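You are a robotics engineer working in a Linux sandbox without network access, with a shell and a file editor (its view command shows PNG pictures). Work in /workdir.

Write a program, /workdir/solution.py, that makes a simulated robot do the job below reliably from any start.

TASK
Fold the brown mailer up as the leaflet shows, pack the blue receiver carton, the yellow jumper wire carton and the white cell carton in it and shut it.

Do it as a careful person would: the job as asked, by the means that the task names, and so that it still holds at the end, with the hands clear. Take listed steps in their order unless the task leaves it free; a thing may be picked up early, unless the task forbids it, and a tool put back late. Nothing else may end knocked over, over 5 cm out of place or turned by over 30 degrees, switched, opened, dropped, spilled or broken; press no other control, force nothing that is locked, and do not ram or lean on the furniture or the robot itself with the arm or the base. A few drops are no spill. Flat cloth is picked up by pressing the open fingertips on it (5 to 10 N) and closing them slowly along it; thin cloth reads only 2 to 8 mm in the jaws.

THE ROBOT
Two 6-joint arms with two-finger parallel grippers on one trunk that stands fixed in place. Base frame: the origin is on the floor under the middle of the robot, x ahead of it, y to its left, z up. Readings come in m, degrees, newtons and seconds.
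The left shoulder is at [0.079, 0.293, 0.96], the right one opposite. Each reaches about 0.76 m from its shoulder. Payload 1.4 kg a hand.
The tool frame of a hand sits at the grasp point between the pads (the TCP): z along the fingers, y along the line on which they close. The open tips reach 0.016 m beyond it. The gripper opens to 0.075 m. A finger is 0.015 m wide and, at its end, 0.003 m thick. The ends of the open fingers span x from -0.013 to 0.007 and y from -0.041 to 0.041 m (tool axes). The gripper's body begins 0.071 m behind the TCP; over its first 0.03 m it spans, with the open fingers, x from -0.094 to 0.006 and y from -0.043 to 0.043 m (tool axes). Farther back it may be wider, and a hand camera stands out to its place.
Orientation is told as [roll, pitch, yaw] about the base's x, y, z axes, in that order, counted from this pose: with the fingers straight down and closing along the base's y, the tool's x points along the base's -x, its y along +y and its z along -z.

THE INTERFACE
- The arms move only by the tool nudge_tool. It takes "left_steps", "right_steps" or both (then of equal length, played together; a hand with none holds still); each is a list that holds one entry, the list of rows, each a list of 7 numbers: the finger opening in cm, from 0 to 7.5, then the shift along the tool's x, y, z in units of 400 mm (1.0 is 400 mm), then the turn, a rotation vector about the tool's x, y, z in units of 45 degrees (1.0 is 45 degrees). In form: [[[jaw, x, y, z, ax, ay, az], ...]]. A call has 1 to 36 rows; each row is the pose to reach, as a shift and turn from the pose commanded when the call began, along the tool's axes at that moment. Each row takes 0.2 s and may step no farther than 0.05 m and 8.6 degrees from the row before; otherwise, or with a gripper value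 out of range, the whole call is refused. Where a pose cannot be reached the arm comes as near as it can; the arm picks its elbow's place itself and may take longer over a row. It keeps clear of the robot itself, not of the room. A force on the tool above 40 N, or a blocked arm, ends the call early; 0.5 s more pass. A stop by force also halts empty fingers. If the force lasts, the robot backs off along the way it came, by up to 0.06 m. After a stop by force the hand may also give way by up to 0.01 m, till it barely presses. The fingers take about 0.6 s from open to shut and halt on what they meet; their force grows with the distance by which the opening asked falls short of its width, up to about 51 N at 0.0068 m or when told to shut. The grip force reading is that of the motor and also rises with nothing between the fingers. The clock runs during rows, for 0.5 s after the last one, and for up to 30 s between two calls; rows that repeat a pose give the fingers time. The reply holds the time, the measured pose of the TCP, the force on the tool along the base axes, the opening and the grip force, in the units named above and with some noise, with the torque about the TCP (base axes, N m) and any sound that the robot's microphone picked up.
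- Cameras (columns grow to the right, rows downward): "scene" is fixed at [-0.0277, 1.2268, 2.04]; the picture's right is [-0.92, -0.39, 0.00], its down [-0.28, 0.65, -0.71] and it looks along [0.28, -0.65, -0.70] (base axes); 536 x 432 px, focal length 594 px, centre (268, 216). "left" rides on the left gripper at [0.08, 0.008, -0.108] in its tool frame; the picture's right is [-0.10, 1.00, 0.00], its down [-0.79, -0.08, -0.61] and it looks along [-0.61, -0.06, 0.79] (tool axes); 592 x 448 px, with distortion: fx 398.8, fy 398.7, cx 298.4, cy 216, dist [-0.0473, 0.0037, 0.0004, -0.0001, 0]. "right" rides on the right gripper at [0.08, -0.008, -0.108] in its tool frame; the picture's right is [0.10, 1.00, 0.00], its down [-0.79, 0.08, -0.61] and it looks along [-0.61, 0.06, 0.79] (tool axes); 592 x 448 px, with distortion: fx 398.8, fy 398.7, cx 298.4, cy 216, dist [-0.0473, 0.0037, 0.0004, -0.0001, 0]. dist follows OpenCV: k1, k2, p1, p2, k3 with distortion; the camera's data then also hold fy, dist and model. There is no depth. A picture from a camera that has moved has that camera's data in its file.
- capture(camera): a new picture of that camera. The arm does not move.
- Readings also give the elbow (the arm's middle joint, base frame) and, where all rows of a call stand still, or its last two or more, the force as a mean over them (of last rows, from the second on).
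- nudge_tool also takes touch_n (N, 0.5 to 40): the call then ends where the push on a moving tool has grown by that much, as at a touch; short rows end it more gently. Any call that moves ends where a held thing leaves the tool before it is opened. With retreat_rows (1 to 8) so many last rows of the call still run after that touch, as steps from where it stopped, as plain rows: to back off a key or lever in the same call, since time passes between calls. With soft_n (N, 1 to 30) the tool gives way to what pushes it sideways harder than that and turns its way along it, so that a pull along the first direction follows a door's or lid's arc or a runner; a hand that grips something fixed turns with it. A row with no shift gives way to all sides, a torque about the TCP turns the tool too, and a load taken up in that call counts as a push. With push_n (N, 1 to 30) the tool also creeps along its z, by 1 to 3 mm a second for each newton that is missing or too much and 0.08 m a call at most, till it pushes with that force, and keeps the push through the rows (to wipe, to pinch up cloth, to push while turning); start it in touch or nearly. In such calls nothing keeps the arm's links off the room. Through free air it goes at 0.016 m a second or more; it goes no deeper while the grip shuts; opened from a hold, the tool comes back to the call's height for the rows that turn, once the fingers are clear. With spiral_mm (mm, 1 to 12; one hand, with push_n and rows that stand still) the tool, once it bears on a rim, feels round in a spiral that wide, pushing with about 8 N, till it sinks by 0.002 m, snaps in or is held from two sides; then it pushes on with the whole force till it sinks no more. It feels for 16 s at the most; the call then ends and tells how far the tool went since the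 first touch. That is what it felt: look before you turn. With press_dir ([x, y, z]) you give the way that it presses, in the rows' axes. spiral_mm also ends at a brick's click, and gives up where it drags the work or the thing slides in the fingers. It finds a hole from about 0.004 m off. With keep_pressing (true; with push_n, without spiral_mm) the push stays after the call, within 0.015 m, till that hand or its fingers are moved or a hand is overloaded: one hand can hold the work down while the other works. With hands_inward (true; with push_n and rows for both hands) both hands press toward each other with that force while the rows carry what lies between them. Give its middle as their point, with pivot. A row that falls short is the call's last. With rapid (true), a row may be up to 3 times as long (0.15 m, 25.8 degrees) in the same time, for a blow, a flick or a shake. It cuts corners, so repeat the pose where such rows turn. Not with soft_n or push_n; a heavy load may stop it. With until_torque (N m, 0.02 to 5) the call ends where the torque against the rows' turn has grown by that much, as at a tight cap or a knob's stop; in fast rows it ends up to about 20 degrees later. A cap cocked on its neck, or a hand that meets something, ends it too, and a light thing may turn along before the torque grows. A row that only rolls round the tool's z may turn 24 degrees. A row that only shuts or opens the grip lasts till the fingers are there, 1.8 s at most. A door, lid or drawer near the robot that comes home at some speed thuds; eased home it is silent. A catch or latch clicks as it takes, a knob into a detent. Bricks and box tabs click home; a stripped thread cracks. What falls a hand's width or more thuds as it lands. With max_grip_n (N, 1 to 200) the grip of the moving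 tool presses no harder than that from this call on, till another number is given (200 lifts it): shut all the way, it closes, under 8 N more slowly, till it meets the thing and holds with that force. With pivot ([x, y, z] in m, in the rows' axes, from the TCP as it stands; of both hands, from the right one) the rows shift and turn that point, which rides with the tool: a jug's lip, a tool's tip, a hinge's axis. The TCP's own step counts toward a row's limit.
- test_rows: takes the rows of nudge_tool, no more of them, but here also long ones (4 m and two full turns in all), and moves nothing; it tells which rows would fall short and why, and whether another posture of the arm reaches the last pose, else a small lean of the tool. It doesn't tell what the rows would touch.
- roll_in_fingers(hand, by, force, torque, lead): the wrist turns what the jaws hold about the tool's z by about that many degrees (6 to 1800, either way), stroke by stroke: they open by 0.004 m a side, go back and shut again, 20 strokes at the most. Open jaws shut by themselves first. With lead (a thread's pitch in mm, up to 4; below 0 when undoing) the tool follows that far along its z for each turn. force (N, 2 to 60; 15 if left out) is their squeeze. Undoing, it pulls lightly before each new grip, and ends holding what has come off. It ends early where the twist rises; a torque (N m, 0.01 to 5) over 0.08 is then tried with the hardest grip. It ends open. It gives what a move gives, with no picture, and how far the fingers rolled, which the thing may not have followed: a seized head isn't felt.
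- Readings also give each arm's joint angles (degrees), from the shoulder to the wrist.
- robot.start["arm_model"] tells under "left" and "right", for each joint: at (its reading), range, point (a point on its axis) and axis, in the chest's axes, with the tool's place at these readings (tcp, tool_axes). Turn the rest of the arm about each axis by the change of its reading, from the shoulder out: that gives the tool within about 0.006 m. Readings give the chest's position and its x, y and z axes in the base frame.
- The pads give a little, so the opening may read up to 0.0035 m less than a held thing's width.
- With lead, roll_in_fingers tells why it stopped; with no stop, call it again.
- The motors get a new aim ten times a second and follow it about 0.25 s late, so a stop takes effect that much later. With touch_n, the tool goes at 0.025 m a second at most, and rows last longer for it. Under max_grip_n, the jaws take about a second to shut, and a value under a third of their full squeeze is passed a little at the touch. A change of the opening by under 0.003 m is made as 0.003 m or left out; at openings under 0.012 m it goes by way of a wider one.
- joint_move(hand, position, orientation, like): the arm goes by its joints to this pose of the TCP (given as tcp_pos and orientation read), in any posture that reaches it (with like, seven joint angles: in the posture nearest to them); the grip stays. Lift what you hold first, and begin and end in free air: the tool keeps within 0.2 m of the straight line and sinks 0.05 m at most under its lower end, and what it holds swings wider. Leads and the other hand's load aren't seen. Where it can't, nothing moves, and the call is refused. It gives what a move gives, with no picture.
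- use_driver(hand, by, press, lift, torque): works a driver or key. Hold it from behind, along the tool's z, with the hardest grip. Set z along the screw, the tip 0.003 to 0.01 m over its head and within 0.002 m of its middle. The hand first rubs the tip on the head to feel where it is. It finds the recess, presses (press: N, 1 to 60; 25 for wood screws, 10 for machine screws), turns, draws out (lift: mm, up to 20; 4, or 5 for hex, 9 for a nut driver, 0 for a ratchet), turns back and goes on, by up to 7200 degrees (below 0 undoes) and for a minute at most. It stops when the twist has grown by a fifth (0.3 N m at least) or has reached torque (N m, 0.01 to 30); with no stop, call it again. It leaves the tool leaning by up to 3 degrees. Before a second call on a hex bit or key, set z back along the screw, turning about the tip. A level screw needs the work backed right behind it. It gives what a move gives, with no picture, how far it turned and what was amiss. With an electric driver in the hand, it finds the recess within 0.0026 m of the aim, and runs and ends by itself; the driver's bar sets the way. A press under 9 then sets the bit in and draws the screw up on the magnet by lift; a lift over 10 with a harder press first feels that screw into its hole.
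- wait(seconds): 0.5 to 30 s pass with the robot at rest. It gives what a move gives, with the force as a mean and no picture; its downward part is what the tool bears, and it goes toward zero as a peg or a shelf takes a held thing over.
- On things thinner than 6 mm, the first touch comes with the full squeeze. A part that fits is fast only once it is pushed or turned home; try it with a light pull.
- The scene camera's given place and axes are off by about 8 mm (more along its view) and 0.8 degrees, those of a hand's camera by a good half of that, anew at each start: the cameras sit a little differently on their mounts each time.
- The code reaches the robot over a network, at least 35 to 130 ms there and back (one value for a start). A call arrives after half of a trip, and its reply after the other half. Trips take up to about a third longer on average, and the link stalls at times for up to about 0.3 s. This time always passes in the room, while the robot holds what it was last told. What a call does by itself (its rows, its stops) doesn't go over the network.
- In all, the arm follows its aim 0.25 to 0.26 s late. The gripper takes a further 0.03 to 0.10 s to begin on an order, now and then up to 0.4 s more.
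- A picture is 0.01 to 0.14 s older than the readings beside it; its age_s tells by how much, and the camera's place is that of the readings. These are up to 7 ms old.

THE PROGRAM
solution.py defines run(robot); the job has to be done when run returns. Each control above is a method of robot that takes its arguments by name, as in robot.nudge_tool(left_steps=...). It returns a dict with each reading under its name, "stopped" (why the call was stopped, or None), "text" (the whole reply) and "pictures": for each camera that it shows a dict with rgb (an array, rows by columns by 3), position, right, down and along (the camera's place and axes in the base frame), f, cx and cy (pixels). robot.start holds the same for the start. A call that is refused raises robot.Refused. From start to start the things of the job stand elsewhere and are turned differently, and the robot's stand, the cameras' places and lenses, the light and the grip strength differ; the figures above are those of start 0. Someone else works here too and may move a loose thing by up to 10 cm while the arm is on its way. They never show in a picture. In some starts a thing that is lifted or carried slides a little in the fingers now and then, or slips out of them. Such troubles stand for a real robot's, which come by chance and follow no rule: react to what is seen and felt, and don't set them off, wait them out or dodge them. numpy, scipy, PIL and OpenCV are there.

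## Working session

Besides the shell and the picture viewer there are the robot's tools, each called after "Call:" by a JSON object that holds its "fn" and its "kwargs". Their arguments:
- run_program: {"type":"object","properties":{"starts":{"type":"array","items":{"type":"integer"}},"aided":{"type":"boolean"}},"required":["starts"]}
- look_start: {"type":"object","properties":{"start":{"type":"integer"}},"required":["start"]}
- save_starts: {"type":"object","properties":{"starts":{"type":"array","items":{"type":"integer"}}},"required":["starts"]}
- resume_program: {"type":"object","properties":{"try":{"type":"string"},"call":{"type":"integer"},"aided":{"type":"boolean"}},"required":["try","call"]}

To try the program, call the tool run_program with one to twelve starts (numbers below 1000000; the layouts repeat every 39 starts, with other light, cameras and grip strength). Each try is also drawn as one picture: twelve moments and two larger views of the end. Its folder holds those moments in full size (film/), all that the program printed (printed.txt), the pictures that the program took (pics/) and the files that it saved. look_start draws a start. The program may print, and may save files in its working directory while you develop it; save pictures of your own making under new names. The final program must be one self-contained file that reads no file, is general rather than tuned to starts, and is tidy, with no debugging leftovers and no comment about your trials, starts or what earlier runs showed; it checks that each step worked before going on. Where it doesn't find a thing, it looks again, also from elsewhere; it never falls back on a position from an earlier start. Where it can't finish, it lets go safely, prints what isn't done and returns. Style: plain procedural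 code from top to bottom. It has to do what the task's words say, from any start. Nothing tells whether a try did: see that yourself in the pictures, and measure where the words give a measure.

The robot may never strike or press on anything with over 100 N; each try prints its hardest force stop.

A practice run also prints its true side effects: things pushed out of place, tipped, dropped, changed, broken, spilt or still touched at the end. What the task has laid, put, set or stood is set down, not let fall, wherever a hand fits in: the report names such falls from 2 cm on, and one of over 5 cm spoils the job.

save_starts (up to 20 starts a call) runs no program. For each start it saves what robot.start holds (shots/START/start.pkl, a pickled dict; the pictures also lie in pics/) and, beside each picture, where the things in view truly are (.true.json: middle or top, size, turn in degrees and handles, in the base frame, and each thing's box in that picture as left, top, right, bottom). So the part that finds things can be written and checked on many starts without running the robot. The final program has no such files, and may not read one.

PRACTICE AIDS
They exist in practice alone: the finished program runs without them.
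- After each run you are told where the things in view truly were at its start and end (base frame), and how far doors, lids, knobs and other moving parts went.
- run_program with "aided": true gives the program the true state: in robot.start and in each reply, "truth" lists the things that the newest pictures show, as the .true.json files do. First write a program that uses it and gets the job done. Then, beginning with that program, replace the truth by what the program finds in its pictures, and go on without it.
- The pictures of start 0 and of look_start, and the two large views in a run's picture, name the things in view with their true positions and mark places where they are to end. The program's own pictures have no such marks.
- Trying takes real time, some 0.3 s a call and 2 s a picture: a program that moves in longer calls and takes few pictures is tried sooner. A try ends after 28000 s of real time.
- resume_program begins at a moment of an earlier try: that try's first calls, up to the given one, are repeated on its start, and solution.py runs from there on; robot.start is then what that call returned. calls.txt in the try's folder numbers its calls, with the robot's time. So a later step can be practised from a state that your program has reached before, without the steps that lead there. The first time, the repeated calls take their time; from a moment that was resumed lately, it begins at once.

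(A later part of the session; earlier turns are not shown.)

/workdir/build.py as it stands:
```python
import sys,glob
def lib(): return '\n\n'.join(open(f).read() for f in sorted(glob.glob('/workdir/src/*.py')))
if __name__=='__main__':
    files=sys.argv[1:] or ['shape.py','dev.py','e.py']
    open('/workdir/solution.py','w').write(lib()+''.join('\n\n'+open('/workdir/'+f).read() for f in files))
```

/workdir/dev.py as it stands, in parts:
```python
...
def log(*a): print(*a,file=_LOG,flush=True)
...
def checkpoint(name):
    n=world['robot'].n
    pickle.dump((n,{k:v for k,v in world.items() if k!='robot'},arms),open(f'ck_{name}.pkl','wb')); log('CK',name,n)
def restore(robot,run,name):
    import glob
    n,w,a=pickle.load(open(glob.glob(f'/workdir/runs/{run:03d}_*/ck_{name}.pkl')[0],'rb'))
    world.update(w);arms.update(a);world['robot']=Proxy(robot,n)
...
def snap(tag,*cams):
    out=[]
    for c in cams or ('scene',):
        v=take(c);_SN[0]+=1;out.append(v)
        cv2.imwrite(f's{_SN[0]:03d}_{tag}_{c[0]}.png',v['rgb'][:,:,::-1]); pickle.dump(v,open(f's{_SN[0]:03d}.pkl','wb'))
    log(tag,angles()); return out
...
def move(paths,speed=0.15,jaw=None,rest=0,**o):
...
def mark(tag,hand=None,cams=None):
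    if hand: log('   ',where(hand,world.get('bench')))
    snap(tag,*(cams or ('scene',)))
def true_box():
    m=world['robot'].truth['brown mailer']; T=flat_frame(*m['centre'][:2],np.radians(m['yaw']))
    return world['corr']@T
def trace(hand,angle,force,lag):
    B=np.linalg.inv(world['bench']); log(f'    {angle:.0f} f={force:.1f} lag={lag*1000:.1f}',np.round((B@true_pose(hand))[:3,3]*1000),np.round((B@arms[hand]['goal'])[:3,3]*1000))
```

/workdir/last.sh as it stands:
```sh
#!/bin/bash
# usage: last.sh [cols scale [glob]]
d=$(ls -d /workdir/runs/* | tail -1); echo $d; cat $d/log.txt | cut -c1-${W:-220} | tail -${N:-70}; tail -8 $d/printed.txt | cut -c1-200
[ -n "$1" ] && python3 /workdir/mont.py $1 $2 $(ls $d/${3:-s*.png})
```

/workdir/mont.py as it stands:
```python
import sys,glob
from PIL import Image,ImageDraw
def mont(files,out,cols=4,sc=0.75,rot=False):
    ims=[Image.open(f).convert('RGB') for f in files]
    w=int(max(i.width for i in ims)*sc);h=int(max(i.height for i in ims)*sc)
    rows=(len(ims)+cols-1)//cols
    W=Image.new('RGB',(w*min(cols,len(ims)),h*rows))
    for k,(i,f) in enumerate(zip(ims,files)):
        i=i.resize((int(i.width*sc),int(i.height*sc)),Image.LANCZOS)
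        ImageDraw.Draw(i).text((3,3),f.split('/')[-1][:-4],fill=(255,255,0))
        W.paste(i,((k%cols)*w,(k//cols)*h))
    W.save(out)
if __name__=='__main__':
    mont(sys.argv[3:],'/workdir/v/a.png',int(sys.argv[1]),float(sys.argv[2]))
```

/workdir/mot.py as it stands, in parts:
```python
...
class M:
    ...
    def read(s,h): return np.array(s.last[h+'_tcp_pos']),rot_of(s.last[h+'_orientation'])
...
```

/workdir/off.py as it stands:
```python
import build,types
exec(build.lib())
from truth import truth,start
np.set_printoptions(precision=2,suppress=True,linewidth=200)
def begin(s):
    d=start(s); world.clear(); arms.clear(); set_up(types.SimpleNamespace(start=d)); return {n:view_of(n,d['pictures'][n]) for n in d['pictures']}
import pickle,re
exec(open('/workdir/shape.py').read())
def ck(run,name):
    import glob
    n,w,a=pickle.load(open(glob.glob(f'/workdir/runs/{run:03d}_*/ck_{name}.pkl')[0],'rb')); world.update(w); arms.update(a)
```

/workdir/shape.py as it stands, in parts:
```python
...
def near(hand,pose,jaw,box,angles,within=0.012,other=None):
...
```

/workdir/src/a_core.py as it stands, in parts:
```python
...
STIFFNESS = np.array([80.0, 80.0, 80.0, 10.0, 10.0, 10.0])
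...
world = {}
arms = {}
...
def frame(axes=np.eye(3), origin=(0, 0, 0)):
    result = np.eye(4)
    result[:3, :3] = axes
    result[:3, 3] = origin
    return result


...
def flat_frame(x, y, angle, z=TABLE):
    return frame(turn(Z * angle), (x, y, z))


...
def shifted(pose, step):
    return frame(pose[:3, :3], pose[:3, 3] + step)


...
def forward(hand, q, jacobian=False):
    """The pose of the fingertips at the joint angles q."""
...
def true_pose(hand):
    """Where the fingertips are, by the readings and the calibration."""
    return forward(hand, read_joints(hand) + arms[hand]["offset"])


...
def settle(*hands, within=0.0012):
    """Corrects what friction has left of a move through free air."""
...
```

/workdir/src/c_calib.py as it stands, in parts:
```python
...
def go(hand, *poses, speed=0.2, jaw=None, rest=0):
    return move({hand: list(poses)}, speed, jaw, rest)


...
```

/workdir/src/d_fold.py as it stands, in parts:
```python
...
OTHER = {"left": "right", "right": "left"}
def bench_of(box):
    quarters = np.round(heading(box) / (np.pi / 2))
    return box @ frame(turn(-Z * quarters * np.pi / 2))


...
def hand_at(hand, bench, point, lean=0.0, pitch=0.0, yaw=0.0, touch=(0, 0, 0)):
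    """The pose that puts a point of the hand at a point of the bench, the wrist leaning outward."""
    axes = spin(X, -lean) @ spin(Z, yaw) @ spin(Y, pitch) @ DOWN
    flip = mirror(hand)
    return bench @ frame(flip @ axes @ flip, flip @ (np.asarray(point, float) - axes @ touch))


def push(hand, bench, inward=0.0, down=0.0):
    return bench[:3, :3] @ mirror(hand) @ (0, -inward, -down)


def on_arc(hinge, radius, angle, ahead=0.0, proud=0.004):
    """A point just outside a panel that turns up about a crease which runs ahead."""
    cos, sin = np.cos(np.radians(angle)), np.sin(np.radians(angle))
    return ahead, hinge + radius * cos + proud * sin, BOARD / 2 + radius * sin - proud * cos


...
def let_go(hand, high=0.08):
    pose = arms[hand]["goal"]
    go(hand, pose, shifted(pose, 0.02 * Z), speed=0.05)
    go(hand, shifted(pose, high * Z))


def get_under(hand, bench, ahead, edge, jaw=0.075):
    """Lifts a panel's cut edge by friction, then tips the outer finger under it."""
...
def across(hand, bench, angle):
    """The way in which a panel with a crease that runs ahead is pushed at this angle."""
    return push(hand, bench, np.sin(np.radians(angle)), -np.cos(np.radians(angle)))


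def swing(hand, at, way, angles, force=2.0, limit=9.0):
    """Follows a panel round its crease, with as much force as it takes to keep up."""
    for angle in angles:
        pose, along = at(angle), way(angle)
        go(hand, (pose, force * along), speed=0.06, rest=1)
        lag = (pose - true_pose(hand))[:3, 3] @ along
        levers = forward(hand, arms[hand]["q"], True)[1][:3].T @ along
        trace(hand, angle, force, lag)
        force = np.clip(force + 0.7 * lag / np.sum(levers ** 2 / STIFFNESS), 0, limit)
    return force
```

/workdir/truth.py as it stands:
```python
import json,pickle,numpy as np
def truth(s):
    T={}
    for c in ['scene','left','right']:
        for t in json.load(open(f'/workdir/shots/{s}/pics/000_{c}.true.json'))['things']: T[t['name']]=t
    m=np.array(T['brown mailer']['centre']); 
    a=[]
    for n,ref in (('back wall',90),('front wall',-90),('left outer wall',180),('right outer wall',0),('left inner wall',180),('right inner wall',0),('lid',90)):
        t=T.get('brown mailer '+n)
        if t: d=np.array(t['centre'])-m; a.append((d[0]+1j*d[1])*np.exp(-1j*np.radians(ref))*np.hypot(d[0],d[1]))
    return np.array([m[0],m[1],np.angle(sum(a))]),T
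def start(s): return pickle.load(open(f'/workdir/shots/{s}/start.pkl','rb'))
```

View /workdir/v/a.png

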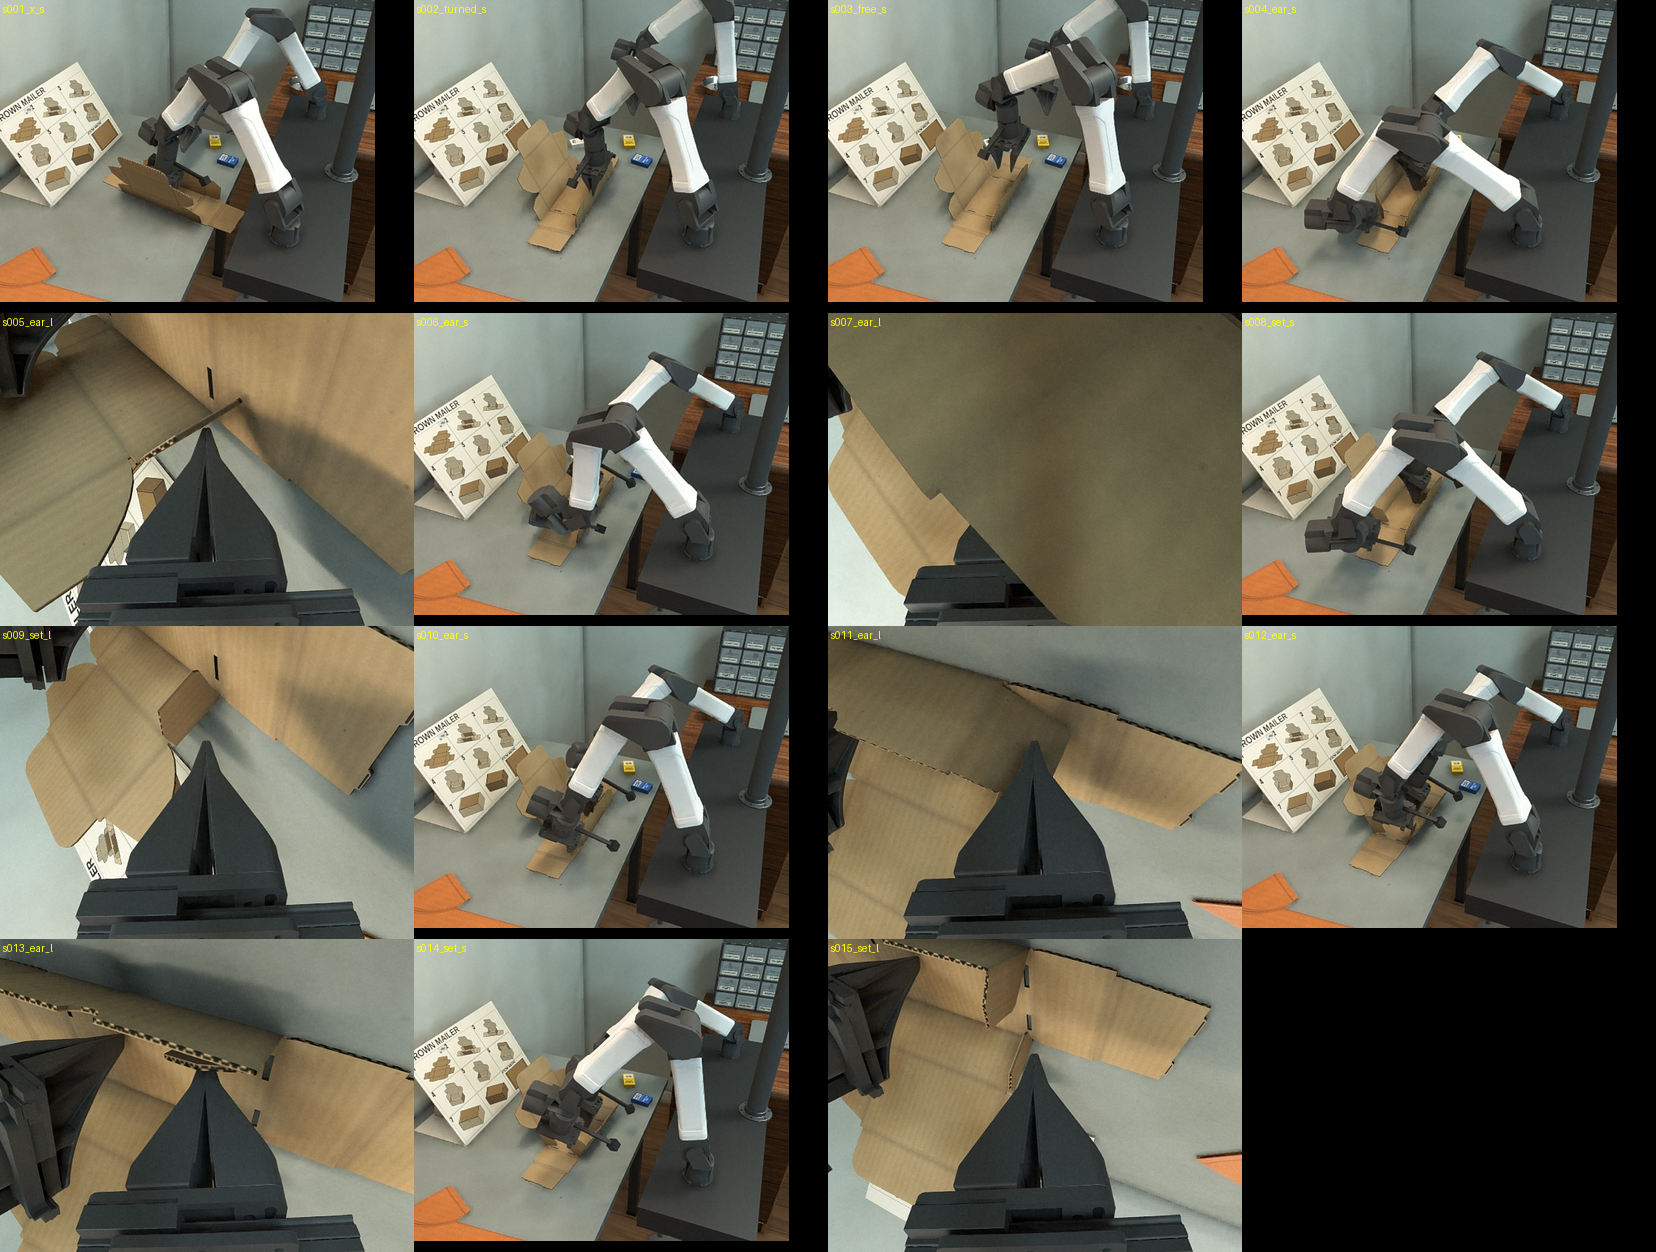

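```bash
cd /workdir
python3 - <<'E'
s=open('/workdir/src/d_fold.py').read()
s=s[:s.index('def swing')]+'''def swing(hand, stages, force=2.0, limit=9.0):
    """Follows a panel through stages (pose, way to push, opening), with as much force as it takes to keep up."""
    for pose, along, jaw in stages:
        go(hand, (pose, force * along), speed=0.06, jaw=jaw, rest=1)
        lag = (pose - true_pose(hand))[:3, 3] @ along
        levers = forward(hand, arms[hand]["q"], True)[1][:3].T @ along
        trace(hand, force, lag)
        force = np.clip(force + 0.7 * lag / np.sum(levers ** 2 / STIFFNESS), 0, limit)
    return force
'''
open('/workdir/src/d_fold.py','w').write(s)
s=open('/workdir/dev.py').read().replace("def trace(hand,angle,force,lag)","def trace(hand,force,lag)").replace("    {angle:.0f} f=","    f=")
open('/workdir/dev.py','w').write(s)
E
cat > roll.py <<'E'
def roll_stage(hand,bench,outer,rolled,lean,jaw=None,d=0.042):
    e=lambda a:np.array([np.cos(np.radians(a)),np.sin(np.radians(a))])
    s=outer+rolled
    u,z=np.array([0.0909,0.0015])+0.063*e(outer)+0.0067*e(outer+min(rolled,90))+d*e(s)+0.0025*e(s-90)
    if jaw is None: jaw=0.0935-u-0.001
    return hand_at(hand,bench,(0,u,z),lean,-25,0,(0,-jaw/2-0.001,0)),across(hand,bench,s),jaw
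E
cat > o1.py <<'E'
from off import *
exec(open('roll.py').read())
ck(35,'ears')
box=flat_frame(0.42,0.14,-np.pi/2); bench=bench_of(box)
for hand,sg in (('left','-'),('right','+')):
    hold=hand_at(OTHER[hand],bench,(-0.012,0.03,0.004),12,-20)
    A={'front':85,'back':85,'front ear'+sg:90,'back ear'+sg:90}
    for o,r,l,j in ((45,0,55,0),(70,0,40,0),(90,0,30,0),(90,30,20,0.015),(90,60,10,0.03),(90,90,0,None),(90,120,0,None),(90,150,0,None),(90,180,0,None)):
        A.update({'outer'+sg:o,'top'+sg:min(r,90),'inner'+sg:max(r-90,0)})
        p,w,j=roll_stage(hand,bench,o,r,l,j); print(hand,o,r,'%.0f'%(j*1000),near(hand,p,j,box,A,0.012,hold))
E
python3 o1.py
```

```text
left 45 0 0 inner-:-0(f--0)
left 70 0 0 inner-:-1(f-0)
left 90 0 0 inner-:-1(f-0)
left 90 30 15 inner-:-1(f-0) ARMS 44 body/m5
left 90 60 30 inner-:-1(f-0) ARMS 18 body/m5
left 90 90 50 outer-:1(f+-0) top-:3(f+-0) inner-:-1(f-0) ARMS 6 body/m5
left 90 120 46 lid:11(f-72) tuck:11(m5145) front ear-:5(f+8) back ear-:6(f+4) wing-:11(f+72) outer-:1(f+-0) top-:3(f+16) inner-:-1(f-0) ARMS 11 m5/m5
left 90 150 31 lid:9(f-72) tuck:6(m5147) front ear-:5(f+8) back ear-:5(f+16) wing-:9(f+72) outer-:1(f+0) top-:3(f+28) inner-:-1(f-0) ARMS 13 m5/m5
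left 90 180 11 lid:9(f-72) tuck:6(m5147) front ear-:3(f-40) back ear-:3(f-20) wing-:9(f+72) outer-:1(f+0) top-:1(f-48) inner-:-0(f-48) ARMS 23 m5/m5
right 45 0 0 inner+:-0(f+0)
right 70 0 0 inner+:-1(f+0)
right 90 0 0 inner+:-1(f+0)
right 90 30 15 inner+:-1(f+0)
right 90 60 30 inner+:-1(f+0)
right 90 90 50 outer+:1(f--0) top+:3(f--0) inner+:-1(f+0) ARMS 15 m5/m5
right 90 120 46 lid:11(f+72) front ear+:5(f-8) back ear+:6(f-4) wing+:11(f-72) outer+:1(f--0) top+:3(f-16) inner+:-1(f+0) ARMS 7 m5/m5
right 90 150 31 lid:9(f+72) front ear+:5(f-8) back ear+:5(f-16) wing+:9(f-72) outer+:1(f--0) top+:3(f-28) inner+:-1(f+0) ARMS 9 m5/m5
right 90 180 11 lid:9(f+72) front ear+:3(f+40) back ear+:3(f+20) wing+:9(f-72) outer+:1(f--0) top+:1(f+48) inner+:-0(f+48) ARMS 18 m5/m5
```

```bash
cd /workdir && cat roll.py > e.py && cat >> e.py <<'E'
def run(robot):
    restore(robot,35,'ears'); snap('x'); bench=world['bench']=bench_of(true_box()); hand='left'
    go(hand,hand_at(hand,bench,(0,0.2,0.10),5))
    get_under(hand,bench,0,0.2203,0.04)
    def at(angle, out=0.0): return hand_at(hand, bench, on_arc(0.0909, 0.116 + out, angle, 0, 0.0015), 48, -20, 0, (0, 0.02, 0))
    go(hand,*[(at(a),1.5*across(hand,bench,a)) for a in np.linspace(10,92,12)],speed=0.08,rest=2); mark('raised',hand,('scene','right'))
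    go(hand,*[at(a) for a in np.linspace(92,35,6)],at(35,0.04),speed=0.1); mark('let',hand,('scene','right'))
    first=roll_stage(hand,bench,30,0,55,0)[0]
    go(hand,first@frame(origin=(0,0,-0.04)),jaw=0.0,rest=3); go(hand,first,speed=0.08); checkpoint('roll')
    S=lambda *a:roll_stage(hand,bench,*a)
    f=swing(hand,[S(45,0,55,0),S(60,0,48,0),S(75,0,40,0),S(90,0,35,0)],1,6); mark('90',hand,('scene','right'))
    f=swing(hand,[S(90,15,30,0.015),S(90,30,25,0.02),S(90,45,20,0.025),S(90,60,18,0.03)],f,6); mark('r60',hand,('scene','right'))
    let_go('right',0.04); go('right',hand_at('right',bench,(-0.03,0.12,0.14),25,-10))
    f=swing(hand,[S(90,75,10,0.04),S(90,90,0),S(90,105,0),S(90,120,0)],f,6); mark('r120',hand,('scene','right','left'))
    f=swing(hand,[S(90,135,0),S(90,150,0),S(90,165,0)],f,6); mark('r165',hand,('scene','right','left'))
    move({hand:[S(90,180,0)[0]]},jaw=0.0,rest=4,max_grip_n=200); log(world['reply']['left_grip_width']); mark('pinch',hand,('scene','right','left'))
    go(hand,S(90,180,0)[0],jaw=0.04,rest=3); go(hand,shifted(S(90,180,0)[0],0.09*Z)); mark('free',hand,('scene','right','left'))
E
python3 build.py
```

```text
(no output)
```

Call:
{"fn": "resume_program", "kwargs": {"try": "035_start2", "call": 177, "aided": true}}

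```text
start 2: the program ran to its end; ended at 407 s after 60 calls; force stops 0; side effects: none; picture: runs/036_start2/film.png
truly, at the start (base frame, m): brown mailer middle [0.432, 0.118, 0.741], turned -93.0 degrees; blue receiver carton middle [0.301, -0.089, 0.748], turned 82.0 degrees; brown mailer inside top [0.436, 0.118, 0.743], turned -93.0 degrees; yellow jumper wire carton middle [0.376, -0.183, 0.748], turned 23.0 degrees; white cell carton middle [0.542, -0.108, 0.749], turned 130.0 degrees; brown mailer front wall middle [0.347, 0.122, 0.741], turned to 0.0 degrees (shut 90.0, open 0.0); brown mailer right inner wall middle [0.423, -0.073, 0.741], turned to 0.0 degrees (shut 90.0, open 0.0); brown mailer left front ear middle [0.354, 0.233, 0.741], turned to -0.0 degrees (shut 90.0, open 0.0); brown mailer right front ear middle [0.343, 0.011, 0.741], turned to -0.0 degrees (shut 90.0, open 0.0); brown mailer right wall top middle [0.424, -0.039, 0.741], turned to 0.0 degrees (shut 90.0, open 0.0); brown mailer left outer wall middle [0.438, 0.24, 0.741], turned to -0.0 degrees (shut 90.0, open 0.0); brown mailer right outer wall middle [0.426, -0.004, 0.741], turned to -0.0 degrees (shut 90.0, open 0.0); brown mailer left wall top middle [0.44, 0.275, 0.741], turned to 0.0 degrees (shut 90.0, open 0.0); brown mailer back wall middle [0.518, 0.114, 0.741], turned to -0.0 degrees (shut 90.0, open 0.0); brown mailer left inner wall middle [0.442, 0.309, 0.741], turned to 0.0 degrees (shut 90.0, open 0.0); brown mailer right back ear middle [0.511, 0.003, 0.741], turned to 0.0 degrees (shut 90.0, open 0.0)
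truly, at the end (base frame, m): brown mailer middle [0.43, 0.133, 0.741], turned -96.0 degrees; blue receiver carton middle [0.301, -0.089, 0.748], turned 82.0 degrees; brown mailer inside top [0.434, 0.133, 0.743], turned -96.0 degrees; yellow jumper wire carton middle [0.376, -0.183, 0.748], turned 23.0 degrees; white cell carton middle [0.542, -0.108, 0.749], turned 130.0 degrees; brown mailer left inner wall middle [0.439, 0.231, 0.815], turned to 64.3 degrees (shut 90.0, open 0.0); brown mailer left wall top middle [0.442, 0.258, 0.797], turned to 32.3 degrees (shut 90.0, open 0.0); brown mailer left back ear middle [0.483, 0.218, 0.779], turned to 84.0 degrees (shut 90.0, open 0.0); brown mailer left front ear middle [0.395, 0.226, 0.778], turned to 86.0 degrees (shut 90.0, open 0.0); brown mailer left lid wing middle [0.542, 0.225, 0.847], turned to -0.0 degrees (shut 90.0, open 0.0); brown mailer left outer wall middle [0.44, 0.241, 0.768], turned to 56.3 degrees (shut 90.0, open 0.0); brown mailer right lid wing middle [0.522, 0.021, 0.847], turned to 0.1 degrees (shut 90.0, open 0.0); brown mailer lid middle [0.532, 0.123, 0.846], turned to -0.3 degrees (shut 90.0, open 0.0); brown mailer right front ear middle [0.354, 0.029, 0.769], turned to -0.9 degrees (shut 90.0, open 0.0); brown mailer back wall middle [0.497, 0.127, 0.77], turned to 65.4 degrees (shut 90.0, open 0.0); brown mailer front wall middle [0.364, 0.14, 0.77], turned to 67.6 degrees (shut 90.0, open 0.0)
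truly, parts that move: brown mailer front wall turns from 90 (shut) to 0 (open) degrees: 0 at the start, 0 to 95.6 on the way, 67.6 at the end; brown mailer right inner wall turns from 90 (shut) to 0 (open) degrees: 0 at the start, 0 to 0 on the way, -0 at the end; brown mailer left front ear turns from 90 (shut) to 0 (open) degrees: -0 at the start, -1.1 to 164.1 on the way, 86 at the end; brown mailer right front ear turns from 90 (shut) to 0 (open) degrees: -0 at the start, -1.1 to -0 on the way, -0.9 at the end; brown mailer right wall top turns from 90 (shut) to 0 (open) degrees: 0 at the start, 0 to 0 on the way, -0 at the end; brown mailer left outer wall turns from 90 (shut) to 0 (open) degrees: -0 at the start, -0 to 98.7 on the way, 56.3 at the end; brown mailer right outer wall turns from 90 (shut) to 0 (open) degrees: -0 at the start, -0 to 0.3 on the way, 0 at the end; brown mailer left wall top turns from 90 (shut) to 0 (open) degrees: 0 at the start, 0 to 66.7 on the way, 32.3 at the end
```

```bash
cd /workdir && ./last.sh 5 0.6
```

```text
/workdir/runs/036_start2
x bw=64 fw=67 lbe=84 lfe=98 rbe=-1 rfe=-1 | [0.435, 0.141, 0.741] -95.0 t0
    l at [ -8.2 198.2   6.4] goal [ -7.7 201.4   2.9] dq [ 1.6 -0.4  1.4 -0.6 -5.3  1.6] F [4.8, 6.5, 0.5]
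touch bw=64 fw=67 lbe=84 lfe=98 rbe=-1 rfe=-1 | [0.435, 0.141, 0.741] -95.0 t0
    l at [ -9.4 197.4  16.3] goal [ -7.7 200.4  18.9] dq [ 1.6 -1.7 -1.3  3.1 -5.3  1.6] F [-0.8, 5.3, -4.8]
up bw=64 fw=67 lbe=84 lfe=98 liw=1 low=3 lwt=2 rbe=-1 rfe=-1 | [0.435, 0.141, 0.741] -95.0 t0
    l at [  1.3 197.1  31.2] goal [ -4.8 192.5  30.5] dq [ 0.2  1.8 -1.   2.7 -1.5 -1.1] F [-6.9, -5.3, 1.8]
under bw=64 fw=67 lbe=84 lfe=98 liw=3 low=6 lwt=3 rbe=-1 rfe=-1 | [0.435, 0.141, 0.741] -95.0 t0
    l at [  0.4  72.8 132.3] goal [  0.   75.  132.3] dq [ 0.5 -2.2  1.2 -1.   0.9  1. ] F [5.9, 4.2, -0.8]
raised bw=64 fw=67 lbe=88 lfe=98 liw=6 low=87 lwt=7 rbe=-1 rfe=-1 | [0.434, 0.141, 0.741] -95.0 t0
    l at [  5.8 209.3 107.9] goal [  0.  206.2 104.6] dq [-0.2  2.  -1.2  2.7  1.2 -1.4] F [-5.7, -6.0, 0.0]
let bw=64 fw=67 lbe=84 lfe=98 liw=1 low=42 lwt=1 rbe=-1 rfe=-1 | [0.434, 0.141, 0.741] -95.0 t0
CK roll 200
    f=1.0 lag=-3.9 [ -1. 170.  81.] [  0. 172.  78.]
    f=0.5 lag=-1.9 [ -0. 149.  99.] [  0. 150.  96.]
    f=0.2 lag=0.7 [  0. 124. 109.] [  0. 123. 108.]
    f=0.3 lag=1.2 [  1.  95. 115.] [ -0.  94. 113.]
    l at [  1.4  95.5 114.5] goal [ -0.   94.2 112.6] dq [ 0.4 -1.9  1.7 -2.1  0.8  1.1] F [5.4, 3.7, -1.2]
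90 bw=64 fw=67 lbe=87 lfe=98 liw=3 low=86 lwt=4 rbe=-1 rfe=-1 | [0.434, 0.141, 0.741] -95.0 t0
    f=0.5 lag=1.2 [  1.  89. 111.] [ -0.  88. 108.]
    f=0.7 lag=1.6 [  2.  79. 106.] [  0.  79. 103.]
    f=1.1 lag=2.9 [  2.  70. 101.] [ 0. 71. 96.]
    f=1.7 lag=1.3 [ 2. 62. 90.] [ 0. 65. 86.]
    l at [ 1.7 61.7 89.6] goal [ 0.  65.2 86.1] dq [ 0.3  2.   1.4 -0.8  1.3  0.4] F [-0.3, 0.4, 5.6]
r60 bw=64 fw=67 lbe=110 lfe=116 liw=14 low=99 lwt=31 rbe=-1 rfe=-1 | [0.434, 0.141, 0.741] -95.0 t0
    f=2.0 lag=-1.2 [ 2. 58. 77.] [-0. 65. 76.]
    f=1.7 lag=2.8 [ 2. 61. 70.] [-0. 68. 67.]
    f=2.4 lag=2.4 [ 2. 66. 58.] [ 0. 69. 56.]
    f=2.9 lag=-2.8 [-1. 70. 42.] [ 0. 71. 46.]
    l at [-1.5 69.7 41.9] goal [ 0.  70.5 45.7] dq [-0.6  1.4  1.3  0.2  1.7 -1.3] F [0.4, -1.5, 4.1]
r120 bw=64 fw=67 lbe=90 lfe=91 liw=74 low=89 lwt=56 rfe=-1 | [0.433, 0.138, 0.741] -94.0 t0
    f=2.4 lag=-0.1 [-1. 73. 36.] [-0. 74. 37.]
    f=2.4 lag=3.3 [-0. 77. 34.] [-0. 78. 29.]
    f=2.8 lag=4.0 [ 4. 81. 33.] [ 0. 83. 25.]
    l at [ 3.7 80.9 33.4] goal [ 0.  82.7 24.6] dq [-0.8  2.8  1.8 -1.7  2.4 -1.7] F [-0.9, -2.5, 12.0]
r165 bw=64 fw=67 lbe=89 lfe=89 liw=106 low=89 lwt=44 rfe=-1 | [0.437, 0.141, 0.741] -96.0 t0
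0.0207
    l at [ 5.  82.4 33.5] goal [ 0.  88.1 22.5] dq [-0.3  2.7  1.8 -2.7  0.2 -1.6] F [-1.0, 0.0, 14.4]
pinch bw=64 fw=67 lbe=90 lfe=89 liw=115 low=90 lwt=44 rfe=-1 | [0.437, 0.141, 0.741] -96.0 t0
    l at [ 10.4  81.8 121.3] goal [  0.   88.1 112.5] dq [-0.2 -0.8 -1.3  3.5  0.6 -0.4] F [-0.6, -0.9, -3.3]
free bw=65 fw=68 lbe=84 lfe=86 liw=64 low=56 lwt=32 rfe=-1 | [0.43, 0.133, 0.741] -96.0 t0
```

View /workdir/v/a.png

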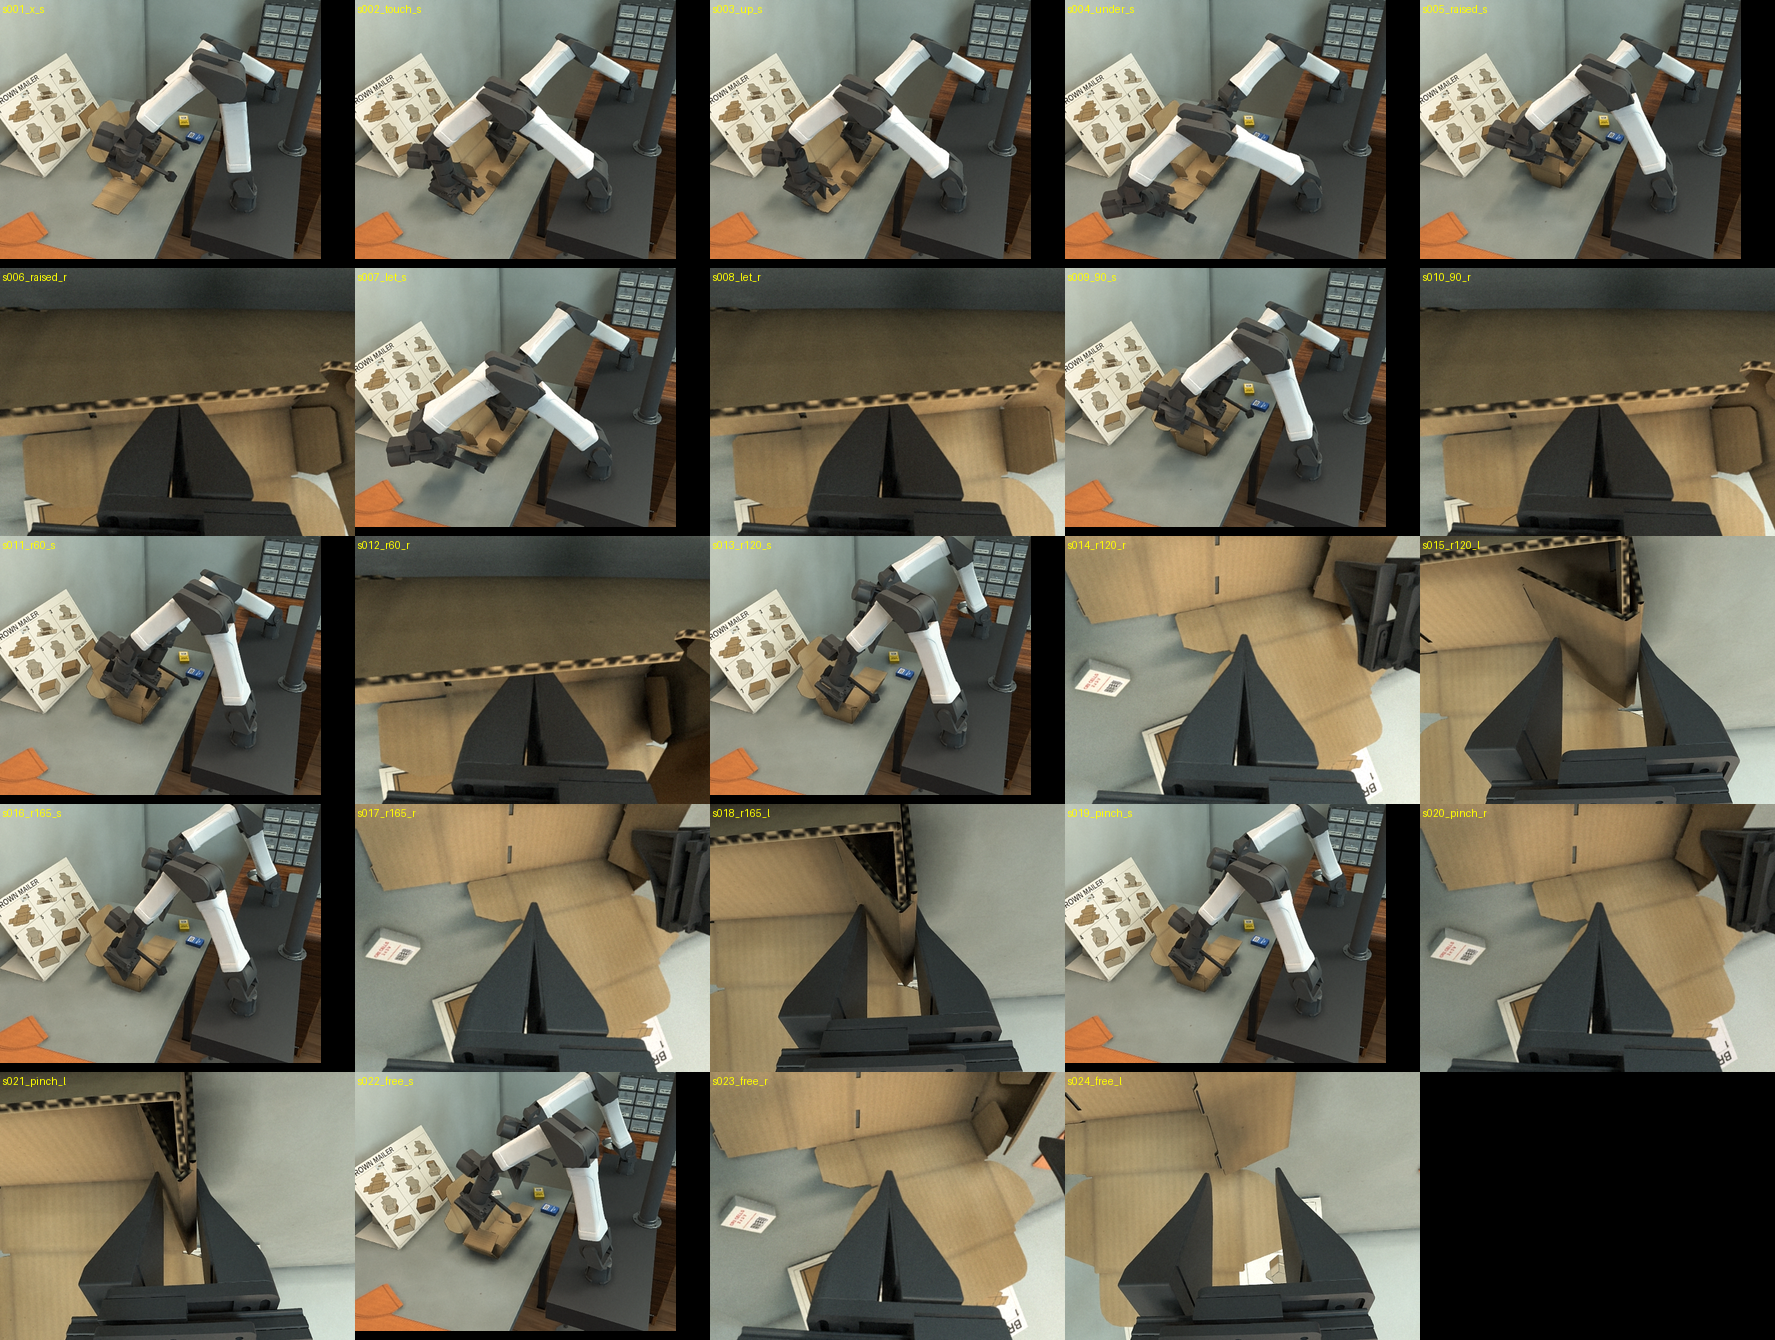

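```bash
cd /workdir
cat > e.py <<'E'
def get_under(hand, bench, ahead, edge, jaw, first, grip, load):
    def at(out, up, lean=first, pitch=0.0, yaw=-8.0):
        return hand_at(hand, bench, (ahead, edge + out, up), lean, pitch, yaw, (-0.005, jaw / 2, 0))
    go(hand, at(0.010, 0.06), jaw=jaw, rest=2)
    go(hand, at(0.010, 0.01), rest=2)
    settle(hand)
    go(hand, at(0.008, 0.001), (at(0.006, 0), push(hand, bench, 0, 4)), speed=0.03, rest=1)
    go(hand, (at(0, 0), push(hand, bench, 4, 4)), (at(0, 0), push(hand, bench, grip, 4)),
       (at(0, 0), push(hand, bench, grip, 0)), speed=0.03, rest=1)
    mark("touch", hand)
    force = push(hand, bench, grip, -load)
    go(hand, (at(-0.002, 0.008), force), speed=0.02, rest=1)
    mark("up", hand)
    go(hand, (at(-0.003, 0.016), force), speed=0.02, rest=1)
    mark("up", hand)
    go(hand, (at(-0.003, 0.016, first, -30), force),speed=0.03,rest=1); mark("pitch", hand)
    go(hand, (at(-0.003, 0.016, 25, -30, 0), force),(at(-0.003, 0.016, 40, -30, 0), force),speed=0.03,rest=1); mark("lean", hand)
    go(hand, (at(-0.014, 0.016, 50, -15, 0),push(hand,bench,1,-load)), speed=0.03, rest=1)
    mark("under", hand,('scene',hand))
def run(robot):
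    restore(robot,31,'held'); bench=world['bench']
    go('left',(arms['left']['goal'],-21*Z),rest=2)
    get_under('right',bench,-0.03,0.1166,0.022,18,9,3); checkpoint('under')
E
python3 build.py
```

```text
(no output)
```

Call:
{"fn": "resume_program", "kwargs": {"try": "031_start2", "call": 79, "aided": true}}

```text
start 2: the program crashed; ended at 183 s after 16 calls; force stops 0; side effects: spares box is still touched; picture: runs/037_start2/film.png
truly, at the start (base frame, m): brown mailer middle [0.432, 0.118, 0.741], turned -93.0 degrees; blue receiver carton middle [0.301, -0.089, 0.748], turned 82.0 degrees; brown mailer inside top [0.436, 0.118, 0.743], turned -93.0 degrees; yellow jumper wire carton middle [0.376, -0.183, 0.748], turned 23.0 degrees; white cell carton middle [0.542, -0.108, 0.749], turned 130.0 degrees; brown mailer front wall middle [0.347, 0.122, 0.741], turned to 0.0 degrees (shut 90.0, open 0.0); brown mailer right inner wall middle [0.423, -0.073, 0.741], turned to 0.0 degrees (shut 90.0, open 0.0); brown mailer left front ear middle [0.354, 0.233, 0.741], turned to -0.0 degrees (shut 90.0, open 0.0); brown mailer right front ear middle [0.343, 0.011, 0.741], turned to -0.0 degrees (shut 90.0, open 0.0); brown mailer right wall top middle [0.424, -0.039, 0.741], turned to 0.0 degrees (shut 90.0, open 0.0); brown mailer left outer wall middle [0.438, 0.24, 0.741], turned to -0.0 degrees (shut 90.0, open 0.0); brown mailer right outer wall middle [0.426, -0.004, 0.741], turned to -0.0 degrees (shut 90.0, open 0.0); brown mailer left wall top middle [0.44, 0.275, 0.741], turned to 0.0 degrees (shut 90.0, open 0.0); brown mailer back wall middle [0.518, 0.114, 0.741], turned to -0.0 degrees (shut 90.0, open 0.0);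 brown mailer left inner wall middle [0.442, 0.309, 0.741], turned to 0.0 degrees (shut 90.0, open 0.0); brown mailer right back ear middle [0.511, 0.003, 0.741], turned to 0.0 degrees (shut 90.0, open 0.0)
truly, at the end (base frame, m): brown mailer middle [0.412, 0.135, 0.741], turned -9.0 degrees; blue receiver carton middle [0.301, -0.089, 0.748], turned 82.0 degrees; brown mailer inside top [0.413, 0.139, 0.743], turned -9.0 degrees; yellow jumper wire carton middle [0.376, -0.183, 0.748], turned 23.0 degrees; white cell carton middle [0.542, -0.108, 0.749], turned 130.0 degrees; brown mailer back wall middle [0.422, 0.194, 0.773], turned to 79.5 degrees (shut 90.0, open 0.0); brown mailer front wall middle [0.398, 0.051, 0.742], turned to 0.1 degrees (shut 90.0, open 0.0); brown mailer right outer wall middle [0.533, 0.115, 0.741], turned to 0.0 degrees (shut 90.0, open 0.0); brown mailer right back ear middle [0.532, 0.176, 0.771], turned to -1.0 degrees (shut 90.0, open 0.0); brown mailer lid middle [0.425, 0.208, 0.855], turned to 1.0 degrees (shut 90.0, open 0.0); brown mailer left front ear middle [0.289, 0.071, 0.742], turned to 0.1 degrees (shut 90.0, open 0.0); brown mailer right front ear middle [0.508, 0.034, 0.742], turned to 0.0 degrees (shut 90.0, open 0.0); brown mailer right wall top middle [0.568, 0.109, 0.742], turned to -0.0 degrees (shut 90.0, open 0.0); brown mailer right lid wing middle [0.526, 0.192, 0.855], turned to 0.1 degrees (shut 90.0, open 0.0); brown mailer left outer wall middle [0.292, 0.156, 0.742], turned to 0.0 degrees (shut 90.0, open 0.0); brown mailer left back ear middle [0.313, 0.213, 0.771], turned to -1.0 degrees (shut 90.0, open 0.0)
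truly, parts that move: brown mailer front wall turns from 90 (shut) to 0 (open) degrees: 0 at the start, 0 to 6.3 on the way, 0.1 at the end; brown mailer right inner wall turns from 90 (shut) to 0 (open) degrees: 0 at the start, 0 to 0 on the way, 0 at the end; brown mailer left front ear turns from 90 (shut) to 0 (open) degrees: -0 at the start, -0 to 0.2 on the way, 0.1 at the end; brown mailer right front ear turns from 90 (shut) to 0 (open) degrees: -0 at the start, -0 to -0 on the way, 0 at the end; brown mailer right wall top turns from 90 (shut) to 0 (open) degrees: 0 at the start, 0 to 0 on the way, -0 at the end; brown mailer left outer wall turns from 90 (shut) to 0 (open) degrees: -0 at the start, -0 to -0 on the way, 0 at the end; brown mailer right outer wall turns from 90 (shut) to 0 (open) degrees: -0 at the start, -0 to -0 on the way, 0 at the end; brown mailer left wall top turns from 90 (shut) to 0 (open) degrees: 0 at the start, 0 to 0 on the way, 0 at the end
Traceback (most recent call last):
  File "solution.py", line 907, in run
    get_under('right',bench,-0.03,0.1166,0.022,18,9,3); checkpoint('under')
    ~~~~~~~~~^^^^^^^^^^^^^^^^^^^^^^^^^^^^^^^^^^^^^^^^^
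  File "solution.py", line 900, in get_under
    go(hand, (at(-0.003, 0.016, first, -30), force),speed=0.03,rest=1); mark("pitch", hand)
    ~~^^^^^^^^^^^^^^^^^^^^^^^^^^^^^^^^^^^^^^^^^^^^^^^^^^^^^^^^^^^^^^^^
  File "solution.py", line 552, in go
    return move({hand: list(poses)}, speed, jaw, rest)
  File "solution.py", line 873, in move
    if not ok and not o: raise Unfinished('stopped')
                         ^^^^^^^^^^^^^^^^^^^^^^^^^^^
<run_path>.Unfinished: stopped
```

```bash
cd /workdir && ./last.sh 4 0.7
```

```text
/workdir/runs/037_start2
    r at [ -32.5 -102.1    6.4] goal [ -36.5 -106.9    3.2] dq [ 1.8  1.7 -5.1 -4.9 -4.3  2.5] F [-5.3, -8.9, 1.2]
touch bw=80 fw=1 lbe=-1 ld=1 rbe=-1 | [0.412, 0.135, 0.741] -9.0 t0
    r at [ -32.  -101.1   14. ] goal [ -36.5 -104.9   11.2] dq [ 2.  -1.6 -6.2 -4.7 -5.2  2.7] F [-1.9, -7.7, -6.5]
up bw=80 fw=6 lbe=-1 ld=1 rbe=-1 | [0.412, 0.135, 0.741] -9.0 t0
    r at [-24.9 -51.8  59.3] goal [ -36.5 -103.9   19.2] dq [ 0.4  0.2 -3.5  0.4 -1.   1.2] F [-0.6, -0.4, -1.5]
up bw=80 lbe=-1 ld=1 rbe=-1 | [0.412, 0.135, 0.741] -9.0 t0
  ! 94  right hand out of reach, approached as far as the arm can: row 1 (row 1: the arm would meet the other arm; short by 0.003 m and 2.0 degrees)
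  ?? arms 5 mm apart body f+
    go(hand, (at(-0.003, 0.016, first, -30), force),speed=0.03,rest=1); mark("pitch", hand)
    ~~^^^^^^^^^^^^^^^^^^^^^^^^^^^^^^^^^^^^^^^^^^^^^^^^^^^^^^^^^^^^^^^^
  File "solution.py", line 552, in go
    return move({hand: list(poses)}, speed, jaw, rest)
  File "solution.py", line 873, in move
    if not ok and not o: raise Unfinished('stopped')
                         ^^^^^^^^^^^^^^^^^^^^^^^^^^^
<run_path>.Unfinished: stopped
```

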